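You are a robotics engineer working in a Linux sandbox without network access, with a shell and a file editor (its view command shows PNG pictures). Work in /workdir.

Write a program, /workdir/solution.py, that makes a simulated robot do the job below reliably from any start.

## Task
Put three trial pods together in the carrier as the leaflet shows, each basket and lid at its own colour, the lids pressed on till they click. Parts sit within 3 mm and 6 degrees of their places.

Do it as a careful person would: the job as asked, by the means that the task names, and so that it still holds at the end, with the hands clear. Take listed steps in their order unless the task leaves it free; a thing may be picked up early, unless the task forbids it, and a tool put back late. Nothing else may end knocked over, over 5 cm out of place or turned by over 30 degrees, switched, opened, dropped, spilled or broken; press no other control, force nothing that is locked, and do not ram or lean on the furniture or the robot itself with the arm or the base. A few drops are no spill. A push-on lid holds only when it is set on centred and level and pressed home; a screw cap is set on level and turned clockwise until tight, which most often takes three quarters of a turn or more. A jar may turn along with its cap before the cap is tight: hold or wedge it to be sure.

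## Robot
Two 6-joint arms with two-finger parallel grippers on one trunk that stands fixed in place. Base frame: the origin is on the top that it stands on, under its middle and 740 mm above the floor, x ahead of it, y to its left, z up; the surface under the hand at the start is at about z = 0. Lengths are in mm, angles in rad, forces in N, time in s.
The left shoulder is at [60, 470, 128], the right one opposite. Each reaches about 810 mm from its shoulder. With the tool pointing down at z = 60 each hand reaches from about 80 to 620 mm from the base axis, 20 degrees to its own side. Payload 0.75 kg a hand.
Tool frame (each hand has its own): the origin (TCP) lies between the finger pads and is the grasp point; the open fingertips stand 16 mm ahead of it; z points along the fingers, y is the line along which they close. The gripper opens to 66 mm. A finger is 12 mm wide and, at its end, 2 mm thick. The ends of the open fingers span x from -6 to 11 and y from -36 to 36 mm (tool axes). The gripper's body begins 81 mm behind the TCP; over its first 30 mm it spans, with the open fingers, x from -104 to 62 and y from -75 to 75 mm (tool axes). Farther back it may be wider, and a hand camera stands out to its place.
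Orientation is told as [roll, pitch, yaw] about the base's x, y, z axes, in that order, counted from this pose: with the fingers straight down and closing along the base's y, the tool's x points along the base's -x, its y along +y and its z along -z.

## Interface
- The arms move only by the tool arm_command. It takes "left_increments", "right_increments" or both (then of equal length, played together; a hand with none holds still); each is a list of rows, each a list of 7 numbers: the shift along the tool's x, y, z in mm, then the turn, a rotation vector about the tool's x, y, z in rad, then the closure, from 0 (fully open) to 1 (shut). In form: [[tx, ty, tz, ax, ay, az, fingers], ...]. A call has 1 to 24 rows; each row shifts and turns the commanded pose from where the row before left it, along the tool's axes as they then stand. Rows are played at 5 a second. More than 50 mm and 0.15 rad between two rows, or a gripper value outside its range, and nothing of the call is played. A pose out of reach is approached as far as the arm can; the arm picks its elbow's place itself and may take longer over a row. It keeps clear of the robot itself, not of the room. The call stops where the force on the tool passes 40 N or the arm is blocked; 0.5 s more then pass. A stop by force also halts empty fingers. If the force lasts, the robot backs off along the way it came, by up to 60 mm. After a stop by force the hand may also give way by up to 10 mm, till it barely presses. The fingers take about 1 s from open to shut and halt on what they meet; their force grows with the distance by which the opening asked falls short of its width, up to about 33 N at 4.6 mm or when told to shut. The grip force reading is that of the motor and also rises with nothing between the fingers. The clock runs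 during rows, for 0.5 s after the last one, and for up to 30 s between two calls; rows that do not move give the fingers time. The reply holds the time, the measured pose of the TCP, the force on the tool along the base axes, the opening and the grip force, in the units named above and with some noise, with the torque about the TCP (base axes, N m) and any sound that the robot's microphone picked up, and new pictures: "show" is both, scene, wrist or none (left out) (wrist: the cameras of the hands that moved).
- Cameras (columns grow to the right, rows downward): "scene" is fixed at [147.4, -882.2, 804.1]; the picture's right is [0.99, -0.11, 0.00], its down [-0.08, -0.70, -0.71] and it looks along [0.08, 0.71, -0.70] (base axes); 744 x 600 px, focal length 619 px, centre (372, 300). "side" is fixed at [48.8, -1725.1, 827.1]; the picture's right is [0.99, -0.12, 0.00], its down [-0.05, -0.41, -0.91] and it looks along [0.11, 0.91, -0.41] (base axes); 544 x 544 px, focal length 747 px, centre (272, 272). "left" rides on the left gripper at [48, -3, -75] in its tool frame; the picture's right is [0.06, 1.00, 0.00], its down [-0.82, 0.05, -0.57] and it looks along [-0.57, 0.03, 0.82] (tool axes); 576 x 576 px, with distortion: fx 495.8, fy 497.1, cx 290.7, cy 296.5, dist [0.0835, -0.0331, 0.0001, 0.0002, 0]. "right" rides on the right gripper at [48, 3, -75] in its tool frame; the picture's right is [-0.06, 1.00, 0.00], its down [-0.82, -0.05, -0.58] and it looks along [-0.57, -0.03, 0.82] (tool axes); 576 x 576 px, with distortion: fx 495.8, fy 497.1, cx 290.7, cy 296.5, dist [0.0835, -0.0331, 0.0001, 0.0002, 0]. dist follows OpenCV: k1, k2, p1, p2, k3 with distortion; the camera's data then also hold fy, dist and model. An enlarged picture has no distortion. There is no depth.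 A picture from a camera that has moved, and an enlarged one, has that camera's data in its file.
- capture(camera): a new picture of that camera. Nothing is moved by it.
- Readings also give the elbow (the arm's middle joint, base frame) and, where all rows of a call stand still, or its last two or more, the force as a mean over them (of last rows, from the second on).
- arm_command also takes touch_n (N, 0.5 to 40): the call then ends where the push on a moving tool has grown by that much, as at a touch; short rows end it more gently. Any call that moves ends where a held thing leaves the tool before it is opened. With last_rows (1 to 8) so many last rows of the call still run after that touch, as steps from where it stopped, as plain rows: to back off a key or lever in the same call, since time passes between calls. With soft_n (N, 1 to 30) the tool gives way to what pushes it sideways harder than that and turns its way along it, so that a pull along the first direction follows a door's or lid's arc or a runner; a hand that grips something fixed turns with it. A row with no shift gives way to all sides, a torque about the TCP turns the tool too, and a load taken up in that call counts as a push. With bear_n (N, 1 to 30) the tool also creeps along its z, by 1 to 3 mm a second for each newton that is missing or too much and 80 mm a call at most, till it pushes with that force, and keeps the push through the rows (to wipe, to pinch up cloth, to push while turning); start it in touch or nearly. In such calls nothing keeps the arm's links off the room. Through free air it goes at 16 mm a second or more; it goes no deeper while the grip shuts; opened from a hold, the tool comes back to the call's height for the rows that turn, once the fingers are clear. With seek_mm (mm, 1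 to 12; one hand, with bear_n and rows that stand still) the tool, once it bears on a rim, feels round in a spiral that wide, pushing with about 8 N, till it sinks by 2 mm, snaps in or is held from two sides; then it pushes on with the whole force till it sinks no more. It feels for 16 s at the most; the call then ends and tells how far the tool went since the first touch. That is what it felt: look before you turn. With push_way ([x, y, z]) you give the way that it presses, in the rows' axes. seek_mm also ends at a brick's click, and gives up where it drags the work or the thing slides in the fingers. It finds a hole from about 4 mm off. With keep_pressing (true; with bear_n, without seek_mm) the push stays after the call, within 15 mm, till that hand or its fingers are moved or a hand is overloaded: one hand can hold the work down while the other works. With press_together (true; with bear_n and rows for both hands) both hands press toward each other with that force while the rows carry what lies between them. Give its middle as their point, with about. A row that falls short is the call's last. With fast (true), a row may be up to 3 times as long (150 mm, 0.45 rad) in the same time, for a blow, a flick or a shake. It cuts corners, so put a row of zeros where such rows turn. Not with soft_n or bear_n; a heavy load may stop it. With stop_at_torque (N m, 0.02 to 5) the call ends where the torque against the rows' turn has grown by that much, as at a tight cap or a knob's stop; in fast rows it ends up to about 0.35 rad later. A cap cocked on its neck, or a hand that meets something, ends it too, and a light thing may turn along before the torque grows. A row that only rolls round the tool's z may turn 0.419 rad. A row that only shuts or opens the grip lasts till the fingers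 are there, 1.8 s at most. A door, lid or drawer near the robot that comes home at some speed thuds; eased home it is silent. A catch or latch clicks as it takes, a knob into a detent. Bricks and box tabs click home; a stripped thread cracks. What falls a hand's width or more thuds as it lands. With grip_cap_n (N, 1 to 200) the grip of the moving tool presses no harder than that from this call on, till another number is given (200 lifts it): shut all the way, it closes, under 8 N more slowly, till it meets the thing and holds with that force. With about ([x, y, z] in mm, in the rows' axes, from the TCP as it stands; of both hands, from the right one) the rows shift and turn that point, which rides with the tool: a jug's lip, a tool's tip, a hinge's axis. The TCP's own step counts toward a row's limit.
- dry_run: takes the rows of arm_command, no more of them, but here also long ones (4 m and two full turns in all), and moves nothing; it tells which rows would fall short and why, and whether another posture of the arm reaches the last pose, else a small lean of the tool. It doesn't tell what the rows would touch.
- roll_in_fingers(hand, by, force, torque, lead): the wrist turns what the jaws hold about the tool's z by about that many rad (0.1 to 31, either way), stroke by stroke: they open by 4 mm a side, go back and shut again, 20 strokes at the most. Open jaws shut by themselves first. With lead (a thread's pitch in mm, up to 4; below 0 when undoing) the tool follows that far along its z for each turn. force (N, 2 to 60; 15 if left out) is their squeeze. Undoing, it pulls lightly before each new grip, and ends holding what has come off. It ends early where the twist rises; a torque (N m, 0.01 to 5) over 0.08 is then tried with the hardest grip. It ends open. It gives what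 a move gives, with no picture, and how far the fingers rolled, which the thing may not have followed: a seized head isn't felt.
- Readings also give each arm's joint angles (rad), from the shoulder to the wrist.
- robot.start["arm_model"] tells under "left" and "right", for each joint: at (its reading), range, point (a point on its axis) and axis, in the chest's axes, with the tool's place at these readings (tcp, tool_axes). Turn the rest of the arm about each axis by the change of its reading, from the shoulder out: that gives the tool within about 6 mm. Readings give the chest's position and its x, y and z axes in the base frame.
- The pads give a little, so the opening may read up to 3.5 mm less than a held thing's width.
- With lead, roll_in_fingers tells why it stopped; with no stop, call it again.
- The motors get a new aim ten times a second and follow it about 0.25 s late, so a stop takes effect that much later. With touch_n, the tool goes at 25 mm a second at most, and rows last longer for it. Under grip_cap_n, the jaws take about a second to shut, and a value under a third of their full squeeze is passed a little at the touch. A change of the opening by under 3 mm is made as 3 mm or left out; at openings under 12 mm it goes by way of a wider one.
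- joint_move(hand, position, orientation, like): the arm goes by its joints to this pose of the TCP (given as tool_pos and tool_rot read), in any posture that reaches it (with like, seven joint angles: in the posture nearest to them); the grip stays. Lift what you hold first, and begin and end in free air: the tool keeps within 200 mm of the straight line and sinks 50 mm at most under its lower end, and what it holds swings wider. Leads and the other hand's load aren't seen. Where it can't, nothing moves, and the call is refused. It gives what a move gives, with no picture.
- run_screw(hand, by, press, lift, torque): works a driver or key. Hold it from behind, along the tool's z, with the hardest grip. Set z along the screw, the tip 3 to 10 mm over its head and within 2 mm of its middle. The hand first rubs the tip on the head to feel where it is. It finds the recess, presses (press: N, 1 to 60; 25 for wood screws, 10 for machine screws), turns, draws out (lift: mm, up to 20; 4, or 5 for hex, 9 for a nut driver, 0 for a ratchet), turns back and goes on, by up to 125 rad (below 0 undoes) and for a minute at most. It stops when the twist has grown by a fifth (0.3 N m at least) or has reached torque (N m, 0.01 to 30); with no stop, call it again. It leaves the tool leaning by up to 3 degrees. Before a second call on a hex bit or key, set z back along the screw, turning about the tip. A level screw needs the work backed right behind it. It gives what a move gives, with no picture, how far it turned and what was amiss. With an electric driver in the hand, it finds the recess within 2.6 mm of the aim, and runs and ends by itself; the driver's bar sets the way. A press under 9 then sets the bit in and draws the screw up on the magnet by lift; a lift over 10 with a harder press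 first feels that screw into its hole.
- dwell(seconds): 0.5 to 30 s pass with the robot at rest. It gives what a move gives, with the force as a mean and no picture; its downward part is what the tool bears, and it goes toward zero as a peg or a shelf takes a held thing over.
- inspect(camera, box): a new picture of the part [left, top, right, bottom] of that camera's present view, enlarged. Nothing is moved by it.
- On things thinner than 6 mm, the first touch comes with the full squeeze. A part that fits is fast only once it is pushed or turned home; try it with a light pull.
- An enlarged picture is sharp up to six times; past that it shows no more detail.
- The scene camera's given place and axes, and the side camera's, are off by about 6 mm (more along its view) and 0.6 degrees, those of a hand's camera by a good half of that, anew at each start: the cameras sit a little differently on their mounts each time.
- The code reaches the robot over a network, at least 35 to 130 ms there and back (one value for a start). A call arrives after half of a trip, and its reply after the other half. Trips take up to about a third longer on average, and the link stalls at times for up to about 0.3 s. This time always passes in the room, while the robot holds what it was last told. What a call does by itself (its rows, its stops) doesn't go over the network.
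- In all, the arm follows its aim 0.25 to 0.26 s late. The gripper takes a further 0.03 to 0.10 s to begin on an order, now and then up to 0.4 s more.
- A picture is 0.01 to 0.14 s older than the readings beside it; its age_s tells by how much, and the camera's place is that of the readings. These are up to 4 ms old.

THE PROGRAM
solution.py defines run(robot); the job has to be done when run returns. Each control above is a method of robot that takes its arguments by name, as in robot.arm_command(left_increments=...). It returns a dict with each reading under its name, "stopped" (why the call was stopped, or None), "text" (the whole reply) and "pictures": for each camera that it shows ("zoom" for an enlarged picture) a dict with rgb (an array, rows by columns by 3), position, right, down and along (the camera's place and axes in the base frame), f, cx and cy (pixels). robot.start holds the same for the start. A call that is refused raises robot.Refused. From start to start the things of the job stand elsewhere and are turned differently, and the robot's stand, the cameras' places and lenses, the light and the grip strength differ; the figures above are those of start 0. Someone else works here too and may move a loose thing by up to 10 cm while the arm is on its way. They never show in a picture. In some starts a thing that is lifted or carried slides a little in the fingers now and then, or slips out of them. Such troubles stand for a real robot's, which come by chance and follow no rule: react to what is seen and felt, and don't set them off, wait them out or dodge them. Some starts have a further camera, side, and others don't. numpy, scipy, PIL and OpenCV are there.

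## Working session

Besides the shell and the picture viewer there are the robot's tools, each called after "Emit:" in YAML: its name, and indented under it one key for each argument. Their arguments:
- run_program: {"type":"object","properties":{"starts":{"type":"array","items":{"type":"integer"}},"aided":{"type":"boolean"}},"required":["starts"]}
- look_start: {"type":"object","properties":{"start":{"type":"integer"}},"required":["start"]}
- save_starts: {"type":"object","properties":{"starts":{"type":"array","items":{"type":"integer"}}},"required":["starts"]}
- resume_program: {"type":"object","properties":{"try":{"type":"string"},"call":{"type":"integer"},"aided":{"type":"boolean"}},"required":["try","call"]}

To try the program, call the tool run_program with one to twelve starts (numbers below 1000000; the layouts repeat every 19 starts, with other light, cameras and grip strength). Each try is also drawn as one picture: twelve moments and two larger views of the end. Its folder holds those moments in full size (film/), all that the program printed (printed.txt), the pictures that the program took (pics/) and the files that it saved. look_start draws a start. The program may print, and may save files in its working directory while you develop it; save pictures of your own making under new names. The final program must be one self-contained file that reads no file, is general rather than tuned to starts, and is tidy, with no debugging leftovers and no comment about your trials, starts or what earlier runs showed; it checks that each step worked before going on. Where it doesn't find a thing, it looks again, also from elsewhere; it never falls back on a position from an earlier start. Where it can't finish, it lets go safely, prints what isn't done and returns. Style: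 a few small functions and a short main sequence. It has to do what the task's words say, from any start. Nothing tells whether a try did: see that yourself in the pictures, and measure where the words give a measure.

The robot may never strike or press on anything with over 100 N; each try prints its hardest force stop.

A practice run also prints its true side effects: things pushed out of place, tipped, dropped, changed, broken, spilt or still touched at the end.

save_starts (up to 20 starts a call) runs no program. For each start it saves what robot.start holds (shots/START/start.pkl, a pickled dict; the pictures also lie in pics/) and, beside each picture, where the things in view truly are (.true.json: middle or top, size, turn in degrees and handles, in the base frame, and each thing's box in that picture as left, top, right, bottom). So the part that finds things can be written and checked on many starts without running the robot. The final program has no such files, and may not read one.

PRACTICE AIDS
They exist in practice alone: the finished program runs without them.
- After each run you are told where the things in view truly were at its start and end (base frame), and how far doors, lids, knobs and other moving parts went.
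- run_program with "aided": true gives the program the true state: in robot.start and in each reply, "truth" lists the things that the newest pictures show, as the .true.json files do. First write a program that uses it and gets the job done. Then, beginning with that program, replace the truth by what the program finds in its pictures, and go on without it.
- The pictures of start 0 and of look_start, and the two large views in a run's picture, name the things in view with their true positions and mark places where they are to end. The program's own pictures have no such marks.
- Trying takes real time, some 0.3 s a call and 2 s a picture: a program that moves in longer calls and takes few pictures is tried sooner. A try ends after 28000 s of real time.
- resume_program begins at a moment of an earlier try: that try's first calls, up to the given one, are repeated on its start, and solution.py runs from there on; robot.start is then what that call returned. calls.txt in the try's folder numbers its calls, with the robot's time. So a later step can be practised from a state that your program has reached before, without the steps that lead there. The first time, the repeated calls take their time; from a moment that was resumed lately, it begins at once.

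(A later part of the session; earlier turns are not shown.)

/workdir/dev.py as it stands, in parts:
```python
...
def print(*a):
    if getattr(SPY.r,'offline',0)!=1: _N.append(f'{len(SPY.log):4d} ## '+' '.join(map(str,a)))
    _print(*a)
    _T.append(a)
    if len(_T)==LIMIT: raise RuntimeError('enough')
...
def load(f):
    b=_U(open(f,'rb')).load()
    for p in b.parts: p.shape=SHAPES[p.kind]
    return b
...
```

View /workdir/runs/031_start413/film.png

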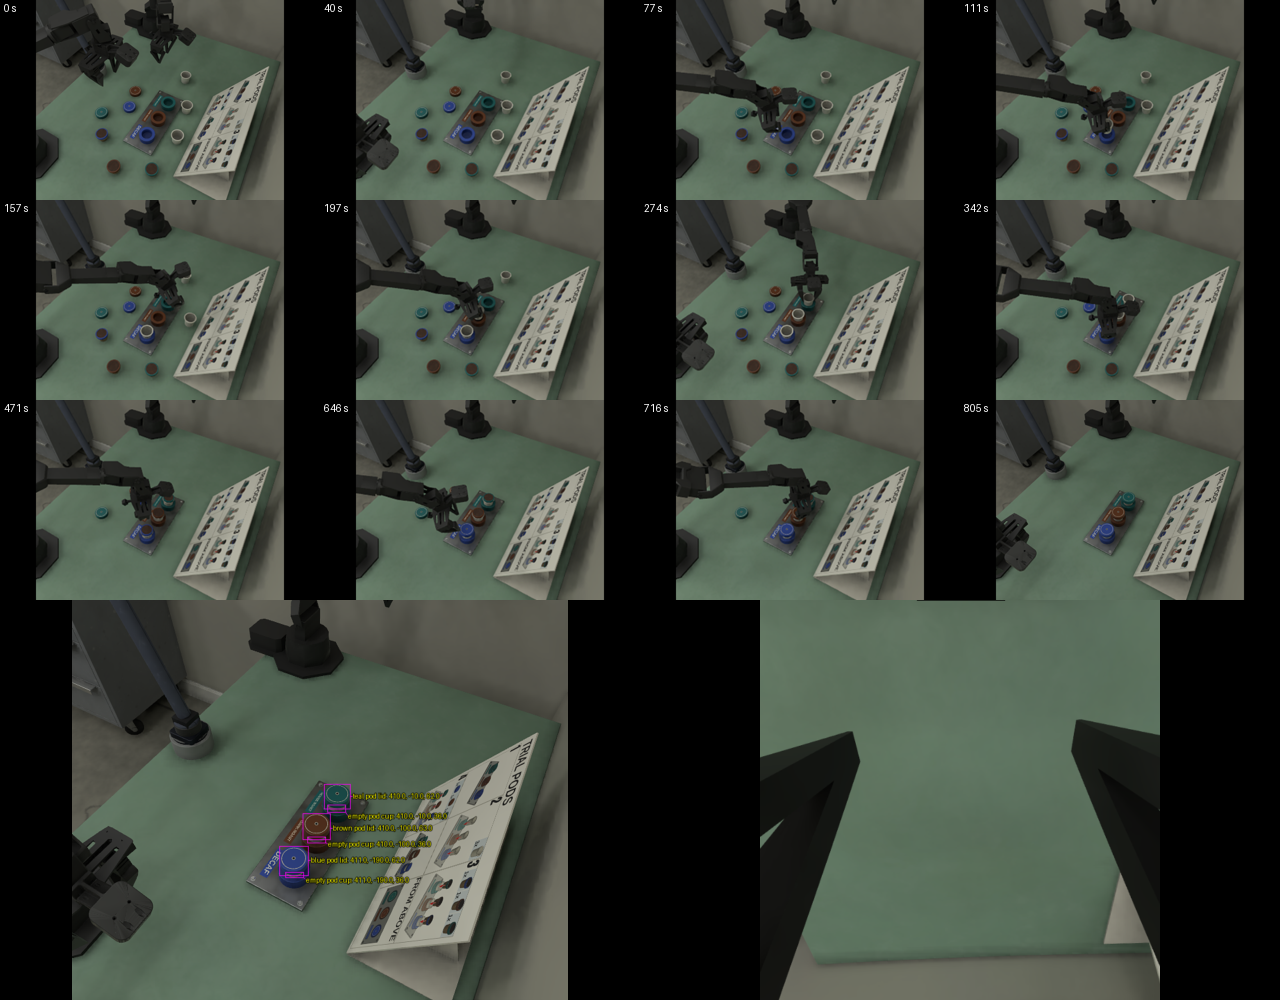

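```bash
cd /workdir && grep -n -B4 -A5 "left -6.0" runs/031_start411/notes.txt | cut -c1-170; python - <<'E'
import pickle,numpy as np
D=pickle.load(open('runs/031_start411/log.pkl','rb'))['log']
for i in range(301,320):
    n,k,r=D[i-1]
    if n!='arm_command': print(i,n); continue
    s='left' if 'left_increments' in k else 'right'
    print(i,np.sum(k[s+'_increments'],0)[:3].round(1),r[s+'_tool_pos'],r[s+'_tool_rot'],r[s+'_ft_force'])
E
grep -B6 -A8 "held" runs/031_start409/notes.txt | sed -n '/ 39[0-9] /,/ 42[0-9] /p' | cut -c1-150 | head -24
```

```text
82- 293   grip 45.8
83- 297   held [0.6 0.3 2.2] [-0.1  0.6 -0. ] 0.99 45.8
84- 302    approach 5 left -1.2 [-0.1  0.2  0. ] push 1.2 2.0
85- 303   held [-0.  0.  0.] [ 0.1 -0.  -0. ] 0.98 45.8
86: 318    approach 15 left -6.0 [-0.2 -0.3  0. ] push 1.3 2.0
87- 322    approach 4 left 0.7 [-0.7 -1.3  0. ] push 1.8 2.2
88- 323   unloaded [-3.7, -3.3, 1.1]
89- 328   look brown basket 70 (([ 417.8, -106.9,   68. ]), (68.4), ([0.2, 0.3]), (0.94))
90- 328   off [ 0.4 -0.5  0. ]
91- 328 ck basket teal dry 14
301 [ 0.2 -0.3  2.7] [412.5, -97.3, 109.3] [0.009, -0.002, 0.787] [5.3, 4.8, 0.3]
302 [ 0.5 -0.2  1.5] [412.1, -97.8, 106.6] [0.009, 0.0, 0.787] [6.0, 5.6, 1.2]
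303 capture
304 [ 0.  -0.2  3. ] [412.6, -97.9, 106.4] [0.007, -0.002, 0.787] [4.9, 5.1, 0.1]
305 [0.2 0.1 3. ] [412.3, -98.4, 103.7] [0.007, -0.002, 0.787] [5.3, 4.7, -0.1]
306 [-0.2  0.2  1.9] [412.6, -98.2, 103.0] [0.007, -0.005, 0.787] [4.1, 4.1, 1.0]
307 [0.1 0.3 1.2] [412.0, -98.7, 100.7] [0.007, -0.003, 0.787] [4.6, 3.7, 1.0]
308 [-0.5  0.2  0. ] [411.9, -98.8, 100.7] [0.007, -0.003, 0.787] [4.4, 5.3, 0.9]
309 [-0.6  0.2  0. ] [411.9, -98.8, 100.8] [0.007, -0.003, 0.787] [1.9, 1.5, 0.0]
310 [-0.6  0.2  0. ] [411.5, -99.3, 101.5] [0.004, 0.0, 0.785] [-3.3, -3.4, -1.7]
311 [-1.   0.3 -0. ] [412.3, -98.6, 103.8] [0.004, -0.005, 0.785] [-3.4, -4.5, -1.5]
312 [-0.3  0.3  2. ] [412.5, -98.2, 103.9] [0.004, -0.007, 0.785] [-2.5, -1.2, 0.6]
313 [0.  0.2 2.1] [412.6, -97.6, 104.2] [0.004, -0.007, 0.785] [-2.6, -2.5, 0.7]
314 [ 0.4 -0.   2.4] [411.0, -97.3, 100.9] [0.01, 0.007, 0.785] [-4.3, -4.9, -1.7]
315 [-0.2 -0.9 -0. ] [412.3, -96.8, 101.0] [0.009, 0.002, 0.785] [-0.3, -0.8, 0.3]
316 [ 0.6 -0.5  0. ] [412.7, -96.5, 100.8] [0.009, -0.002, 0.786] [1.0, 1.9, 0.8]
317 [ 1.  -0.5  0. ] [412.4, -96.8, 99.8] [0.009, 0.0, 0.786] [2.7, 2.6, 0.9]
318 [ 0.7 -0.5  0. ] [412.0, -98.3, 95.7] [0.005, 0.004, 0.785] [3.7, 3.6, 1.3]
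319 [-0.3 -0.  12.1] [413.1, -96.9, 91.5] [0.006, -0.011, 0.785] [2.2, 1.4, 2.5]
 394    approach 5 left -1.0 [-1.  -0.8  0. ] push 1.3 2.0
 395   held [-0.   0.   0.1] [-0.   0.1  0. ] 0.85 54.1
 399    approach 4 left -0.7 [-0.1  0.1  0. ] push 1.7 2.1
 401    approach 2 left 4.6 [0.8 1.7 0. ] push 5.9 2.0
 404   held [ 0.3  0.  -0. ] [-0.3  1.7  0. ] 0.91 54.1
 412    approach 8 left -0.2 [0.5 0.5 0. ] push 1.9 2.0
 413   held [ 0.  -0.  -0.1] [ 0.1 -0.2 -0. ] 0.9 54.1
 418    approach 5 left -0.1 [-0.6 -0.2  0. ] push 0.9 2.0
 421    approach 3 left 1.7 [0.6 1.3 0. ] push 10.8 2.0
```

```bash
cd /workdir && cat build.sh && ls && ./build.sh final && wc solution.py
```

```text
#!/bin/bash
# build.sh [extra.py] : dev build ; build.sh final : clean build (note lines dropped)
cd /workdir
cat src/*.py | grep -v '^ *note(' > core.py
if [ "$1" = final ]; then cp core.py solution.py; else cat src/*.py $1 dev.py > solution.py; fi
python -m py_compile solution.py core.py
__pycache__
ba.py
ba2.py
base.py
build.sh
core.py
dev.py
ed.py
kin.py
lay.py
mkres.sh
mont.py
moved.py
nn.sh
old
pics
pv.py
replay.py
runs
scan.py
shots
slides.py
solution.py
src
start0
t1.py
t10.py
t11.py
t12.py
t13.py
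t14.py
t15.py
t2.py
t20.py
t21.py
t22.py
t3.py
t4.py
t5.py
t6.py
t7.py
t8.py
t9.py
tmem.py
tmp
vis0.py
x1.py
x2.py
x_drop.py
x_res.py
 1007  6142 47497 solution.py
```

```bash
cd /workdir && sed -n 1,420p solution.py
```

```text
"""Puts three pods together in the carrier: cups, then baskets, then lids pressed till they click.

Lengths are in mm and angles in rad; a pose is a 4 x 4 matrix in the base frame.
"""
from collections import namedtuple
from contextlib import suppress
from functools import lru_cache
from itertools import product

import cv2
import numpy as np
from numpy.linalg import inv, norm
from scipy.ndimage import gaussian_filter1d, maximum_filter
from scipy.optimize import minimize
from scipy.spatial.transform import Rotation

COLOURS = ('blue', 'brown', 'teal')

# A part's own frame lies in the middle of its top. grip: how far below the top it is taken; bite: how far the
# fingertips reach past that; seat: the height of its top in the finished pod; release: how far above that it is let
# go; squeeze: how oval the grip makes it; rims: (radius, depth of the far outline, of the near outline, kind of edge).
Shape = namedtuple('Shape', 'radius height grip bite seat release squeeze rims')
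SHAPES = {
    'socket': Shape(32, 34, 0, 0, 34, 0, 0, [(31.7, 0.4, 25.7, 'fade'), (20.3, 2.1, 2.1, 'brighten')]),
    'cup': Shape(25, 45, 1, 15, 59, 3, 0.026, [(25.15, 0, 0.5, 'any'), (21.2, 0, 0, 'brighten')]),
    'basket': Shape(24, 41, 4, 9, 68, 6, 0, [(23.5, 0.6, 9, 'fade'), (20, 0, 0, 'tint')]),
    'lid': Shape(28, 16, 6, 6, 71.5, -2, 0, [(22.5, 0, 0, 'line'), (27.3, 1.3, 15.3, 'fade'), (2.95, 0, 0, 'line')]),
}
# (radius, depth) of the circles that bound a part.
PROFILES = {'cup': [(25, 1), (18, 45)], 'basket': [(24, 0), (24, 9), (16, 41)], 'lid': [(28, 0), (28, 16)]}
OPENING, TIP, WRIST, REACH, GRIP = 66, 16, 200, 582, 15
TRIALS = np.random.default_rng(0).normal(size=(3000, 5))
UP, DOWN = np.array([0, 0, 1.0]), np.diag([-1.0, 1, -1, 1])


class Trouble(Exception):
    """A step that did not work and is worth another try."""


class Lost(Exception):
    """A pod that cannot be finished."""


# ---------------------------------------------------------------- geometry

def frame(shift=(0, 0, 0), turn=(0, 0, 0)):
    pose = np.eye(4)
    pose[:3, :3], pose[:3, 3] = cv2.Rodrigues(np.array(turn, float))[0], shift
    return pose


def split(pose):
    return pose[:3, 3].copy(), Rotation.from_matrix(pose[:3, :3]).as_rotvec()


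def carry(pose, points):
    return np.asarray(points) @ pose[:3, :3].T + pose[:3, 3]


def raised(pose, by):
    return frame((0, 0, by)) @ pose


def behind(pose, by):
    return pose @ frame((0, 0, -by))


def pointing(point, yaw, lean):
    """The tool at the point, facing along yaw, its fingers leaning that way from straight down."""
    return frame(point, (0, 0, yaw)) @ frame(turn=(0, -lean, 0)) @ DOWN


def between(start, goal, stride=30, swing=0.12):
    """Evenly spaced poses on the straight way to the goal."""
    shift, turn = split(inv(start) @ goal)
    steps = int(max(norm(shift) / stride, norm(turn) / swing)) + 1
    return [start @ frame(shift * k / steps, turn * k / steps) for k in range(1, steps + 1)]


def finger(side, opening, length=60):
    """Points on the outline of one finger, in the tool frame."""
    return np.array([(x * (6 + 0.25 * d), side * (opening / 2 + y * (2 + 0.4 * d)), TIP - d)
                     for d in range(0, length + 1, 10) for x in (-1, 0, 1) for y in (0, 1)])


HULL = np.vstack([finger(-1, OPENING), finger(1, OPENING),
                  list(product(np.linspace(-104, 62, 6), np.linspace(-75, 75, 5), [-81]))])


@lru_cache(None)
def body(kind):
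    """Points on the outline of a part, in its own frame."""
    return np.array([(r * np.cos(a), r * np.sin(a), -depth) for r, depth in PROFILES[kind] for a in np.arange(0, 6.2, 0.3)])


def resting(kind, tilt, x, y, heading):
    """The pose of a part that rests on the table with its middle over x, y, tilted toward the heading."""
    pose = frame((x, y, 0), (0, 0, heading)) @ frame(turn=(0, tilt, 0)) @ frame((0, 0, SHAPES[kind].height / 2))
    return raised(pose, -carry(pose, body(kind))[:, 2].min())


def slopes(misfit, x, spread):
    """The misfit at x, and how it changes as each unknown changes by its spread."""
    value = misfit(x)
    return value, np.stack([(misfit(x + 1e-4 * step) - value) / 1e-4 for step in np.diag(spread)], 1)


def fit(misfit, spread, scale, start=None, rounds=4):
    """Robust least squares for unknowns that lie within about their spread of zero."""
    spread = np.asarray(spread, float)
    x = np.zeros(len(spread)) if start is None else start.copy()
    for _ in range(rounds):
        value, slope = slopes(misfit, x, spread)
        weighted = slope.T / (1 + (value / scale) ** 2)
        x -= spread * np.linalg.solve(weighted @ slope + np.eye(len(x)), weighted @ value + x / spread)
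    return x


# ---------------------------------------------------------------- pictures

def ramp(value, zero, one):
    return np.clip((value - zero) / (one - zero), 0, 1).astype(np.float32)


def sample(image, pixels):
    return cv2.remap(image, pixels.astype(np.float32), None, cv2.INTER_LINEAR)


class View:
    """A hand camera's picture, with what is needed to tell where it was taken."""

    def __init__(self, arm, picture):
        self.arm, self.state, self.opening = arm, arm.state(), arm.read('gripper_width')
        self.focal = np.array([picture['f'], picture.get('fy', picture['f'])])
        self.centre = np.array([picture['cx'], picture['cy']]) - 0.5
        self.bend = picture.get('dist', (0, 0))
        rgb = picture['rgb'].astype(np.float32)
        log = np.log(cv2.GaussianBlur(rgb, (0, 0), 1.2) + 4)
        self.green, cool = log[..., 1] - (log[..., 0] + log[..., 2]) / 2, log[..., 2] - log[..., 0]
        table = (abs(self.green - 0.195) < 0.075) & (abs(cool) < 0.25) & (log[..., 1] > 3.9)
        cast = float(np.median(cool[table])) if table.mean() > 0.03 else 0.0
        self.rgb, self.cool, self.light = rgb, cool - cast, rgb.mean(2)
        self.table_light = np.median(self.light[table]) if table.any() else 100
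        self.tint = rgb[..., 2] - rgb[..., 0] * np.float32(np.exp(cast))
        self.clear = np.ones_like(self.light)
        for side in (-1, 1):
            outline = self.pixels(carry(inv(arm.mount), finger(side, self.opening)))
            outline = cv2.convexHull(outline.astype(np.int32))
            cv2.fillPoly(self.clear, [outline], 0)
            cv2.polylines(self.clear, [outline], True, 0, 36)

    def pose(self):
        return self.arm.camera(self.state)

    def pixels(self, points):
        ray = points[..., :2] / np.maximum(points[..., 2:], 1)
        r2 = np.minimum((ray ** 2).sum(-1, keepdims=True), 1.2)
        return self.centre + self.focal * ray * (1 + self.bend[0] * r2 + self.bend[1] * r2 ** 2)

    def from_above(self, grid):
        """For each surface, how far the picture shows it at the points of a level grid."""
        camera = self.pose()
        pixels = self.pixels(carry(inv(camera), grid))
        offset = grid - camera[:3, 3]
        seen = sample(self.clear, pixels) * (norm(offset[..., :2], axis=-1) < -1.7 * offset[..., 2])
        green, cool, light = (sample(channel, pixels) for channel in (self.green, self.cool, self.light))
        cold, warm, plain = ramp(cool, 0.15, 0.35), ramp(cool, -0.2, -0.35), ramp(abs(cool + 0.04), 0.35, 0.22)
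        grey = plain * ramp(green, 0.13, 0.09)
        maps = dict(teal=cold * ramp(green, 0.02, 0.12), blue=cold * ramp(green, 0.1, 0), table=plain - grey,
                    brown=warm * ramp(green, 0.12, 0.04), tan=warm * ramp(green, 0.01, 0.05), light=np.log(light + 4),
                    grey=grey, pale=grey * ramp(light / self.table_light, 0.4, 1.1), seen=1)
        return {name: seen * share for name, share in maps.items()}


def level_grid(centre, half, step, z):
    span = np.arange(-half, half, step)
    return np.stack(np.meshgrid(centre[0] + span, centre[1] + span, [z], indexing='ij'), -1)[:, :, 0]


def likeness(kind, colour, ring):
    """How well the rings round each point of a view from above match such a part."""
    if kind == 'cup':
        rim = ring('light', 21, 25) - np.maximum(ring('light', 14, 19), ring('light', 27, 31))
        signs, spill = [ring('grey', 0, 24), ring('table', 27, 33) + 0.35, rim * 5], ring('grey', 26, 30)
    elif kind == 'basket':
        collar = ring(colour, 20.5, 24)
        signs = [ring('brown', 0, 18), ring('brown', 0, 3.2), collar + 0.2, ring('table', 26, 32) + 0.35]
        spill = ring(colour, 25, 29) + 1 - collar
    elif kind == 'lid':
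        signs = [ring(colour, 6, 20), ring(colour, 20, 27) + 0.25, 1.3 - ring(colour, 0, 3.2)]
        spill = ring(colour, 29, 34)
    else:
        hollow = ring('light', 23, 31) - ring('light', 15, 20)
        signs, spill = [ring(colour, 23, 32), ring('grey', 35, 42) + 0.4, hollow * 8], ring(colour, 34, 40)
    return np.minimum.reduce(signs) - 0.3 * spill


def rings(view, level, step=2):
    """A level grid over what the view shows, and a function for a surface's share in a ring round each point."""
    camera = view.pose()
    drop = camera[2, 3] - level
    grid = level_grid(camera[:2, 3] + 1.2 * drop * camera[:2, 2], 1.2 * drop, step, level)
    maps, radius = view.from_above(grid), step * np.hypot(*np.mgrid[-21:22, -21:22])

    @lru_cache(None)
    def share(name, inner, outer):
        kernel = ((radius >= inner) & (radius < outer)).astype(np.float32)
        return cv2.filter2D(maps[name], -1, kernel / kernel.sum(), borderType=cv2.BORDER_CONSTANT)

    def ring(name, inner, outer):
        return share(name, inner, outer) / (1 if name == 'seen' else np.maximum(share('seen', inner, outer), 0.05))

    return grid, ring


def summits(score, ring):
    """Where a score for the points of such a grid has a clear peak."""
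    score = cv2.GaussianBlur(score * (ring('seen', 0, 28) > 0.6), (0, 0), 1)
    return (score == maximum_filter(score, 19)) & (score > 0.4)


def candidates(view, kind):
    """Colours and tops of what may be parts of this kind, standing on the table."""
    grid, ring = rings(view, SHAPES[kind].height)
    return [(colour, top) for colour in ([None] if kind == 'cup' else COLOURS)
            for top in grid[summits(likeness(kind, colour, ring), ring)]]


def skins(kind, colour):
    """The surfaces of a part, the most telling one first."""
    return {'cup': ['pale'], 'basket': ['tan', colour], 'lid': [colour]}[kind]


def patches(view, skin):
    """Points where the view shows a patch of this surface with some table round it."""
    grid, ring = rings(view, 20)
    return grid[summits(np.minimum(ring(skin, 0, 20) - ring(skin, 32, 42), ring('table', 32, 42) + 0.2), ring)]


def silhouette(view, kind, colour, near, clearance):
    """How well a part that has toppled near this point can match the view, and its pose when it does."""
    eye = view.pose()[:3, 3]

    def shadow(points):
        return eye + (points - eye) * eye[2] / (eye[2] - points[..., 2:])

    def cover(place, tilt):
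        outline = 16 * (shadow(carry(resting(kind, tilt, *place), body(kind))) - grid[0, 0])[:, 1::-1]
        return cv2.fillConvexPoly(np.zeros_like(sign), cv2.convexHull(outline.astype(np.int32)), 1, shift=4)

    grid = level_grid(shadow(near), 80, 1, 0)
    maps = view.from_above(grid)
    skin = np.max([maps[name] for name in skins(kind, colour)], 0)
    sign = (1.3 * skin - 0.7 * maps['table'] - 0.3 * maps['seen']) * (clearance(grid) > 0)
    (wide, high), (narrow, low) = PROFILES[kind][-2:]
    on_side, found = np.arctan2(low - high, wide - narrow), []
    for tilt, heading in [(np.pi, 0)] + [(on_side, heading) for heading in np.arange(0, 6.2, 0.79)]:
        simplex = (*near[:2], heading) + np.eye(4, 3) * (8, 8, 0.4)
        best = minimize(lambda place: -np.vdot(cover(place, tilt), sign), simplex[3], method='Nelder-Mead',
                        options=dict(initial_simplex=simplex, xatol=0.2, fatol=5))
        found.append((best.fun, tilt, best.x))
    _, tilt, place = min(found, key=lambda f: f[0])
    inside = cover(place, tilt)
    spill = np.vdot(maximum_filter(inside, 21) - inside, sign > 0.3)
    return (np.vdot(inside, sign) - spill) / max(inside.sum(), 900), resting(kind, tilt, *place)


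def edges(view, rim, colour, pose, reach):
    """Points of a rim, their pixels, the normals there, and the edge's strength at each half pixel along these."""
    radius, far, near, edge = rim
    angle = np.linspace(0, 2 * np.pi, 72 if radius > 5 else 18, endpoint=False)
    outward = np.c_[np.cos(angle), np.sin(angle), 0 * angle]
    points = outward * radius
    points[:, 2] = -np.where(outward @ inv(pose)[:3, 3] > radius, near, far)
    pixels = view.pixels(carry(pose, points))
    along = view.pixels(carry(pose, points + 0.01 * np.cross(UP, outward))) - pixels
    along /= norm(along, axis=1, keepdims=True)
    normals = np.c_[-along[:, 1], along[:, 0]]
    line = pixels[:, None] + np.arange(-reach - 4, reach + 4.1, 0.5)[:, None] * normals[:, None]
    image = dict(any=view.rgb, tint=view.tint, fade=view.tint).get(edge, view.light)
    profile = sum(sample(image, line + aside * along[:, None]) for aside in (-1.5, 0, 1.5)) / 3
    rise = 2 * gaussian_filter1d(profile, 2, axis=1, order=1)
    if edge == 'line':
        strength = -8 * gaussian_filter1d(profile, 3, order=2)
    elif edge == 'any':
        strength = norm(rise, axis=2)
    else:
        strength = rise if edge == 'brighten' or (edge == 'tint') != (colour == 'brown') else -rise
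    return points, pixels, normals, (strength * (sample(view.clear, line) > 0.99))[:, 8:-8]


def peaks(strength):
    """Where each row has its likeliest peak, in pixels from its middle, and whether that is a clear one."""
    steps = (np.arange(strength.shape[1]) - strength.shape[1] // 2) / 2
    best = (strength * np.exp(-0.5 * (steps / steps[-1]) ** 2))[:, 1:-1].argmax(1) + 1
    before, peak, after = (strength[np.arange(len(best)), best + k] for k in (-1, 0, 1))
    offset = steps[best] + 0.25 * np.clip((before - after) / np.minimum(before - 2 * peak + after, -1e-6), -2, 2)
    return offset, (peak > 1.5) & (1.05 * peak >= np.maximum(before, after))


def measure(view, kind, colour, guess, doubt, squeeze=0.0):
    """A part's pose in the camera frame and the share of its rims that agree with it.

    The doubt is that of the guess: three shifts and two tilts. The edges first vote on many poses within it.
    """
    shape, x = SHAPES[kind], np.zeros(5)
    scale, oval = view.focal[0] / norm(guess[:3, 3]), np.diag([1 + squeeze / 2, 1 - squeeze, 1, 1])

    def posed(x):
        return guess @ frame(x[:3], (*x[3:], 0))

    def trace(reach):
        return map(np.concatenate, zip(*(edges(view, rim, colour, posed(x) @ oval, reach) for rim in shape.rims)))

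    def misfit(x):
        return ((view.pixels(carry(posed(x) @ oval, points)) - pixels) * normals).sum(1)

    reach = int(3 * max(doubt) * scale) + 1
    points, pixels, normals, strength = trace(reach)
    support = maximum_filter(np.tanh(strength / 4), (1, 3 + 2 * int(scale)))
    bins = np.clip(2 * (reach + TRIALS @ slopes(misfit, x, doubt)[1].T) + 0.5, 0, 4 * reach).astype(int)
    x = TRIALS[(support[np.arange(len(points)), bins].sum(1) - norm(TRIALS, axis=1) ** 2).argmax()] * doubt
    for reach in (int(3 + 1.5 * scale), int(3 + scale / 2), 2):
        points, pixels, normals, strength = trace(reach)
        in_view, (offset, clear) = strength[:, 2 * reach] != 0, peaks(strength)
        points, pixels, normals = (a[clear & in_view] for a in (points, pixels + offset[:, None] * normals, normals))
        if len(points) < 25:
            return guess, 0.0
        x = fit(misfit, 3 * np.array(doubt), reach / 4, x)
    return posed(x), (abs(misfit(x)) < 0.5 + 0.16 * scale).sum() / max(in_view.sum(), 80)


def fingertips(views):
    """Pixels of the four corners of the open fingertips: what stays dark in all the views."""
    bright = np.percentile([cv2.GaussianBlur(view.light, (0, 0), 0.7) for view in views], 75, axis=0)
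    corners = []
    for inward, left, rim in ((1, 0, np.s_[170:, :40]), (-1, 340, np.s_[170:, -40:])):
        patch = bright[120:330, left:left + 236]
        dark, light = np.percentile(patch, [15, 70])
        labels = cv2.connectedComponents((patch < dark + 0.35 * (light - dark)).astype(np.uint8))[1]
        blob = np.argwhere(labels == np.bincount(labels[rim].ravel())[1:].argmax() + 1)[:, ::-1] + (left, 120)
        for way in ((inward, -1.5), (inward, 0.05)):
            corners.append(blob[blob @ way >= (blob @ way).max() - 0.6].mean(0))
    return np.array(corners)


# ---------------------------------------------------------------- arms

class Arm:
    """One arm, steered by where its tool truly is rather than by where the motors read it."""

    # Likely size of the joints' zero errors, the tool's offset and the camera's turn on its mount.
    DOUBT = np.array([0.01, 0.01, 0, 0.01, 0.04, 0.04, 0.04, 8, 5, 2, 0.006, 0.006, 0.006]) + 1e-9

    def __init__(self, robot, side):
        self.robot, self.side, self.reply = robot, side, robot.start
        self.model = robot.start['arm_model'][side]
        self.chest = np.array(robot.start['chest position'])
        self.shoulder = self.chest + self.model['point'][1]
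        self.error, self.closure, self.clicks, self.taken_at = np.zeros(len(self.DOUBT)), 0.0, [], None
        picture, camera = robot.start['pictures'][side], np.eye(4)
        camera[:3] = np.transpose([picture[key] for key in ('right', 'down', 'along', 'position')])
        self.mount = inv(self.reading()) @ frame(*split(camera))

    def read(self, name):
        return self.reply[f'{self.side}_{name}']

    def reading(self):
        return frame(self.read('tool_pos'), Rotation.from_euler('xyz', self.read('tool_rot')).as_rotvec()) @ DOWN

    def state(self):
        """The tool's pose as read, and how it shifts and turns with each joint's error and with its own offset."""
        reading, effects = self.reading(), []
        chain = inv(reading) @ frame(self.chest)
        angles = np.subtract(self.read('joint angles'), self.model['at'])
        for axis, point, angle in zip(np.array(self.model['axis']), np.array(self.model['point']), angles):
            turn = chain[:3, :3] @ axis
            effects.append([*np.cross(carry(chain, point), turn), *turn])
            chain = chain @ frame(point, axis * angle) @ frame(-point)
        return reading, np.vstack([effects, np.eye(3, 6)])

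    def tool(self, state=None, error=None):
        reading, effects = state or self.state()
        return reading @ frame(*((self.error if error is None else error)[:10] @ effects).reshape(2, 3))

    def camera(self, state, error=None):
        error = self.error if error is None else error
        return self.tool(state, error) @ self.mount @ frame(turn=error[10:])

    def find_mount(self, views):
        """Corrects the camera's place on the hand by where it sees the fingertips."""
        tips, corners = [(x, y * OPENING / 2, TIP) for y in (-1, 1) for x in (5, -5)], fingertips(views)
        shift = fit(lambda x: (views[0].pixels(carry(inv(frame(x) @ self.mount), tips)) - corners).ravel(),
                    (4, 4, 4), 5, rounds=8)
        self.mount = frame(shift) @ self.mount

    def outward(self, point):
        return np.arctan2(*(np.asarray(point)[:2] - self.shoulder[:2])[::-1])

    def around(self, swing, radius, z, lean):
        """A pose at this radius from the shoulder, swung from straight ahead toward the other arm."""
        yaw = -np.sign(self.shoulder[1]) * swing
        return pointing((*(self.shoulder[:2] + radius * np.array([np.cos(yaw), np.sin(yaw)])), z), yaw, lean)

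    def reaches(self, pose):
        return norm(carry(pose, (0, 0, -WRIST)) - self.shoulder) < REACH

    def rows(self, poses):
        """Rows that lead through these true poses."""
        skew = inv(self.tool()) @ self.reading()
        poses = [self.reading()] + [pose @ skew for pose in poses]
        return [[*np.concatenate(split(inv(a) @ b)).tolist(), self.closure] for a, b in zip(poses, poses[1:])]

    def allows(self, poses):
        with suppress(self.robot.Refused):
            return 'every row is in reach' in self.robot.dry_run(**{self.side + '_increments': self.rows(poses)})['text']

    def play(self, rows, **options):
        try:
            self.reply = self.robot.arm_command(**{self.side + '_increments': rows}, show='none', **options)
```

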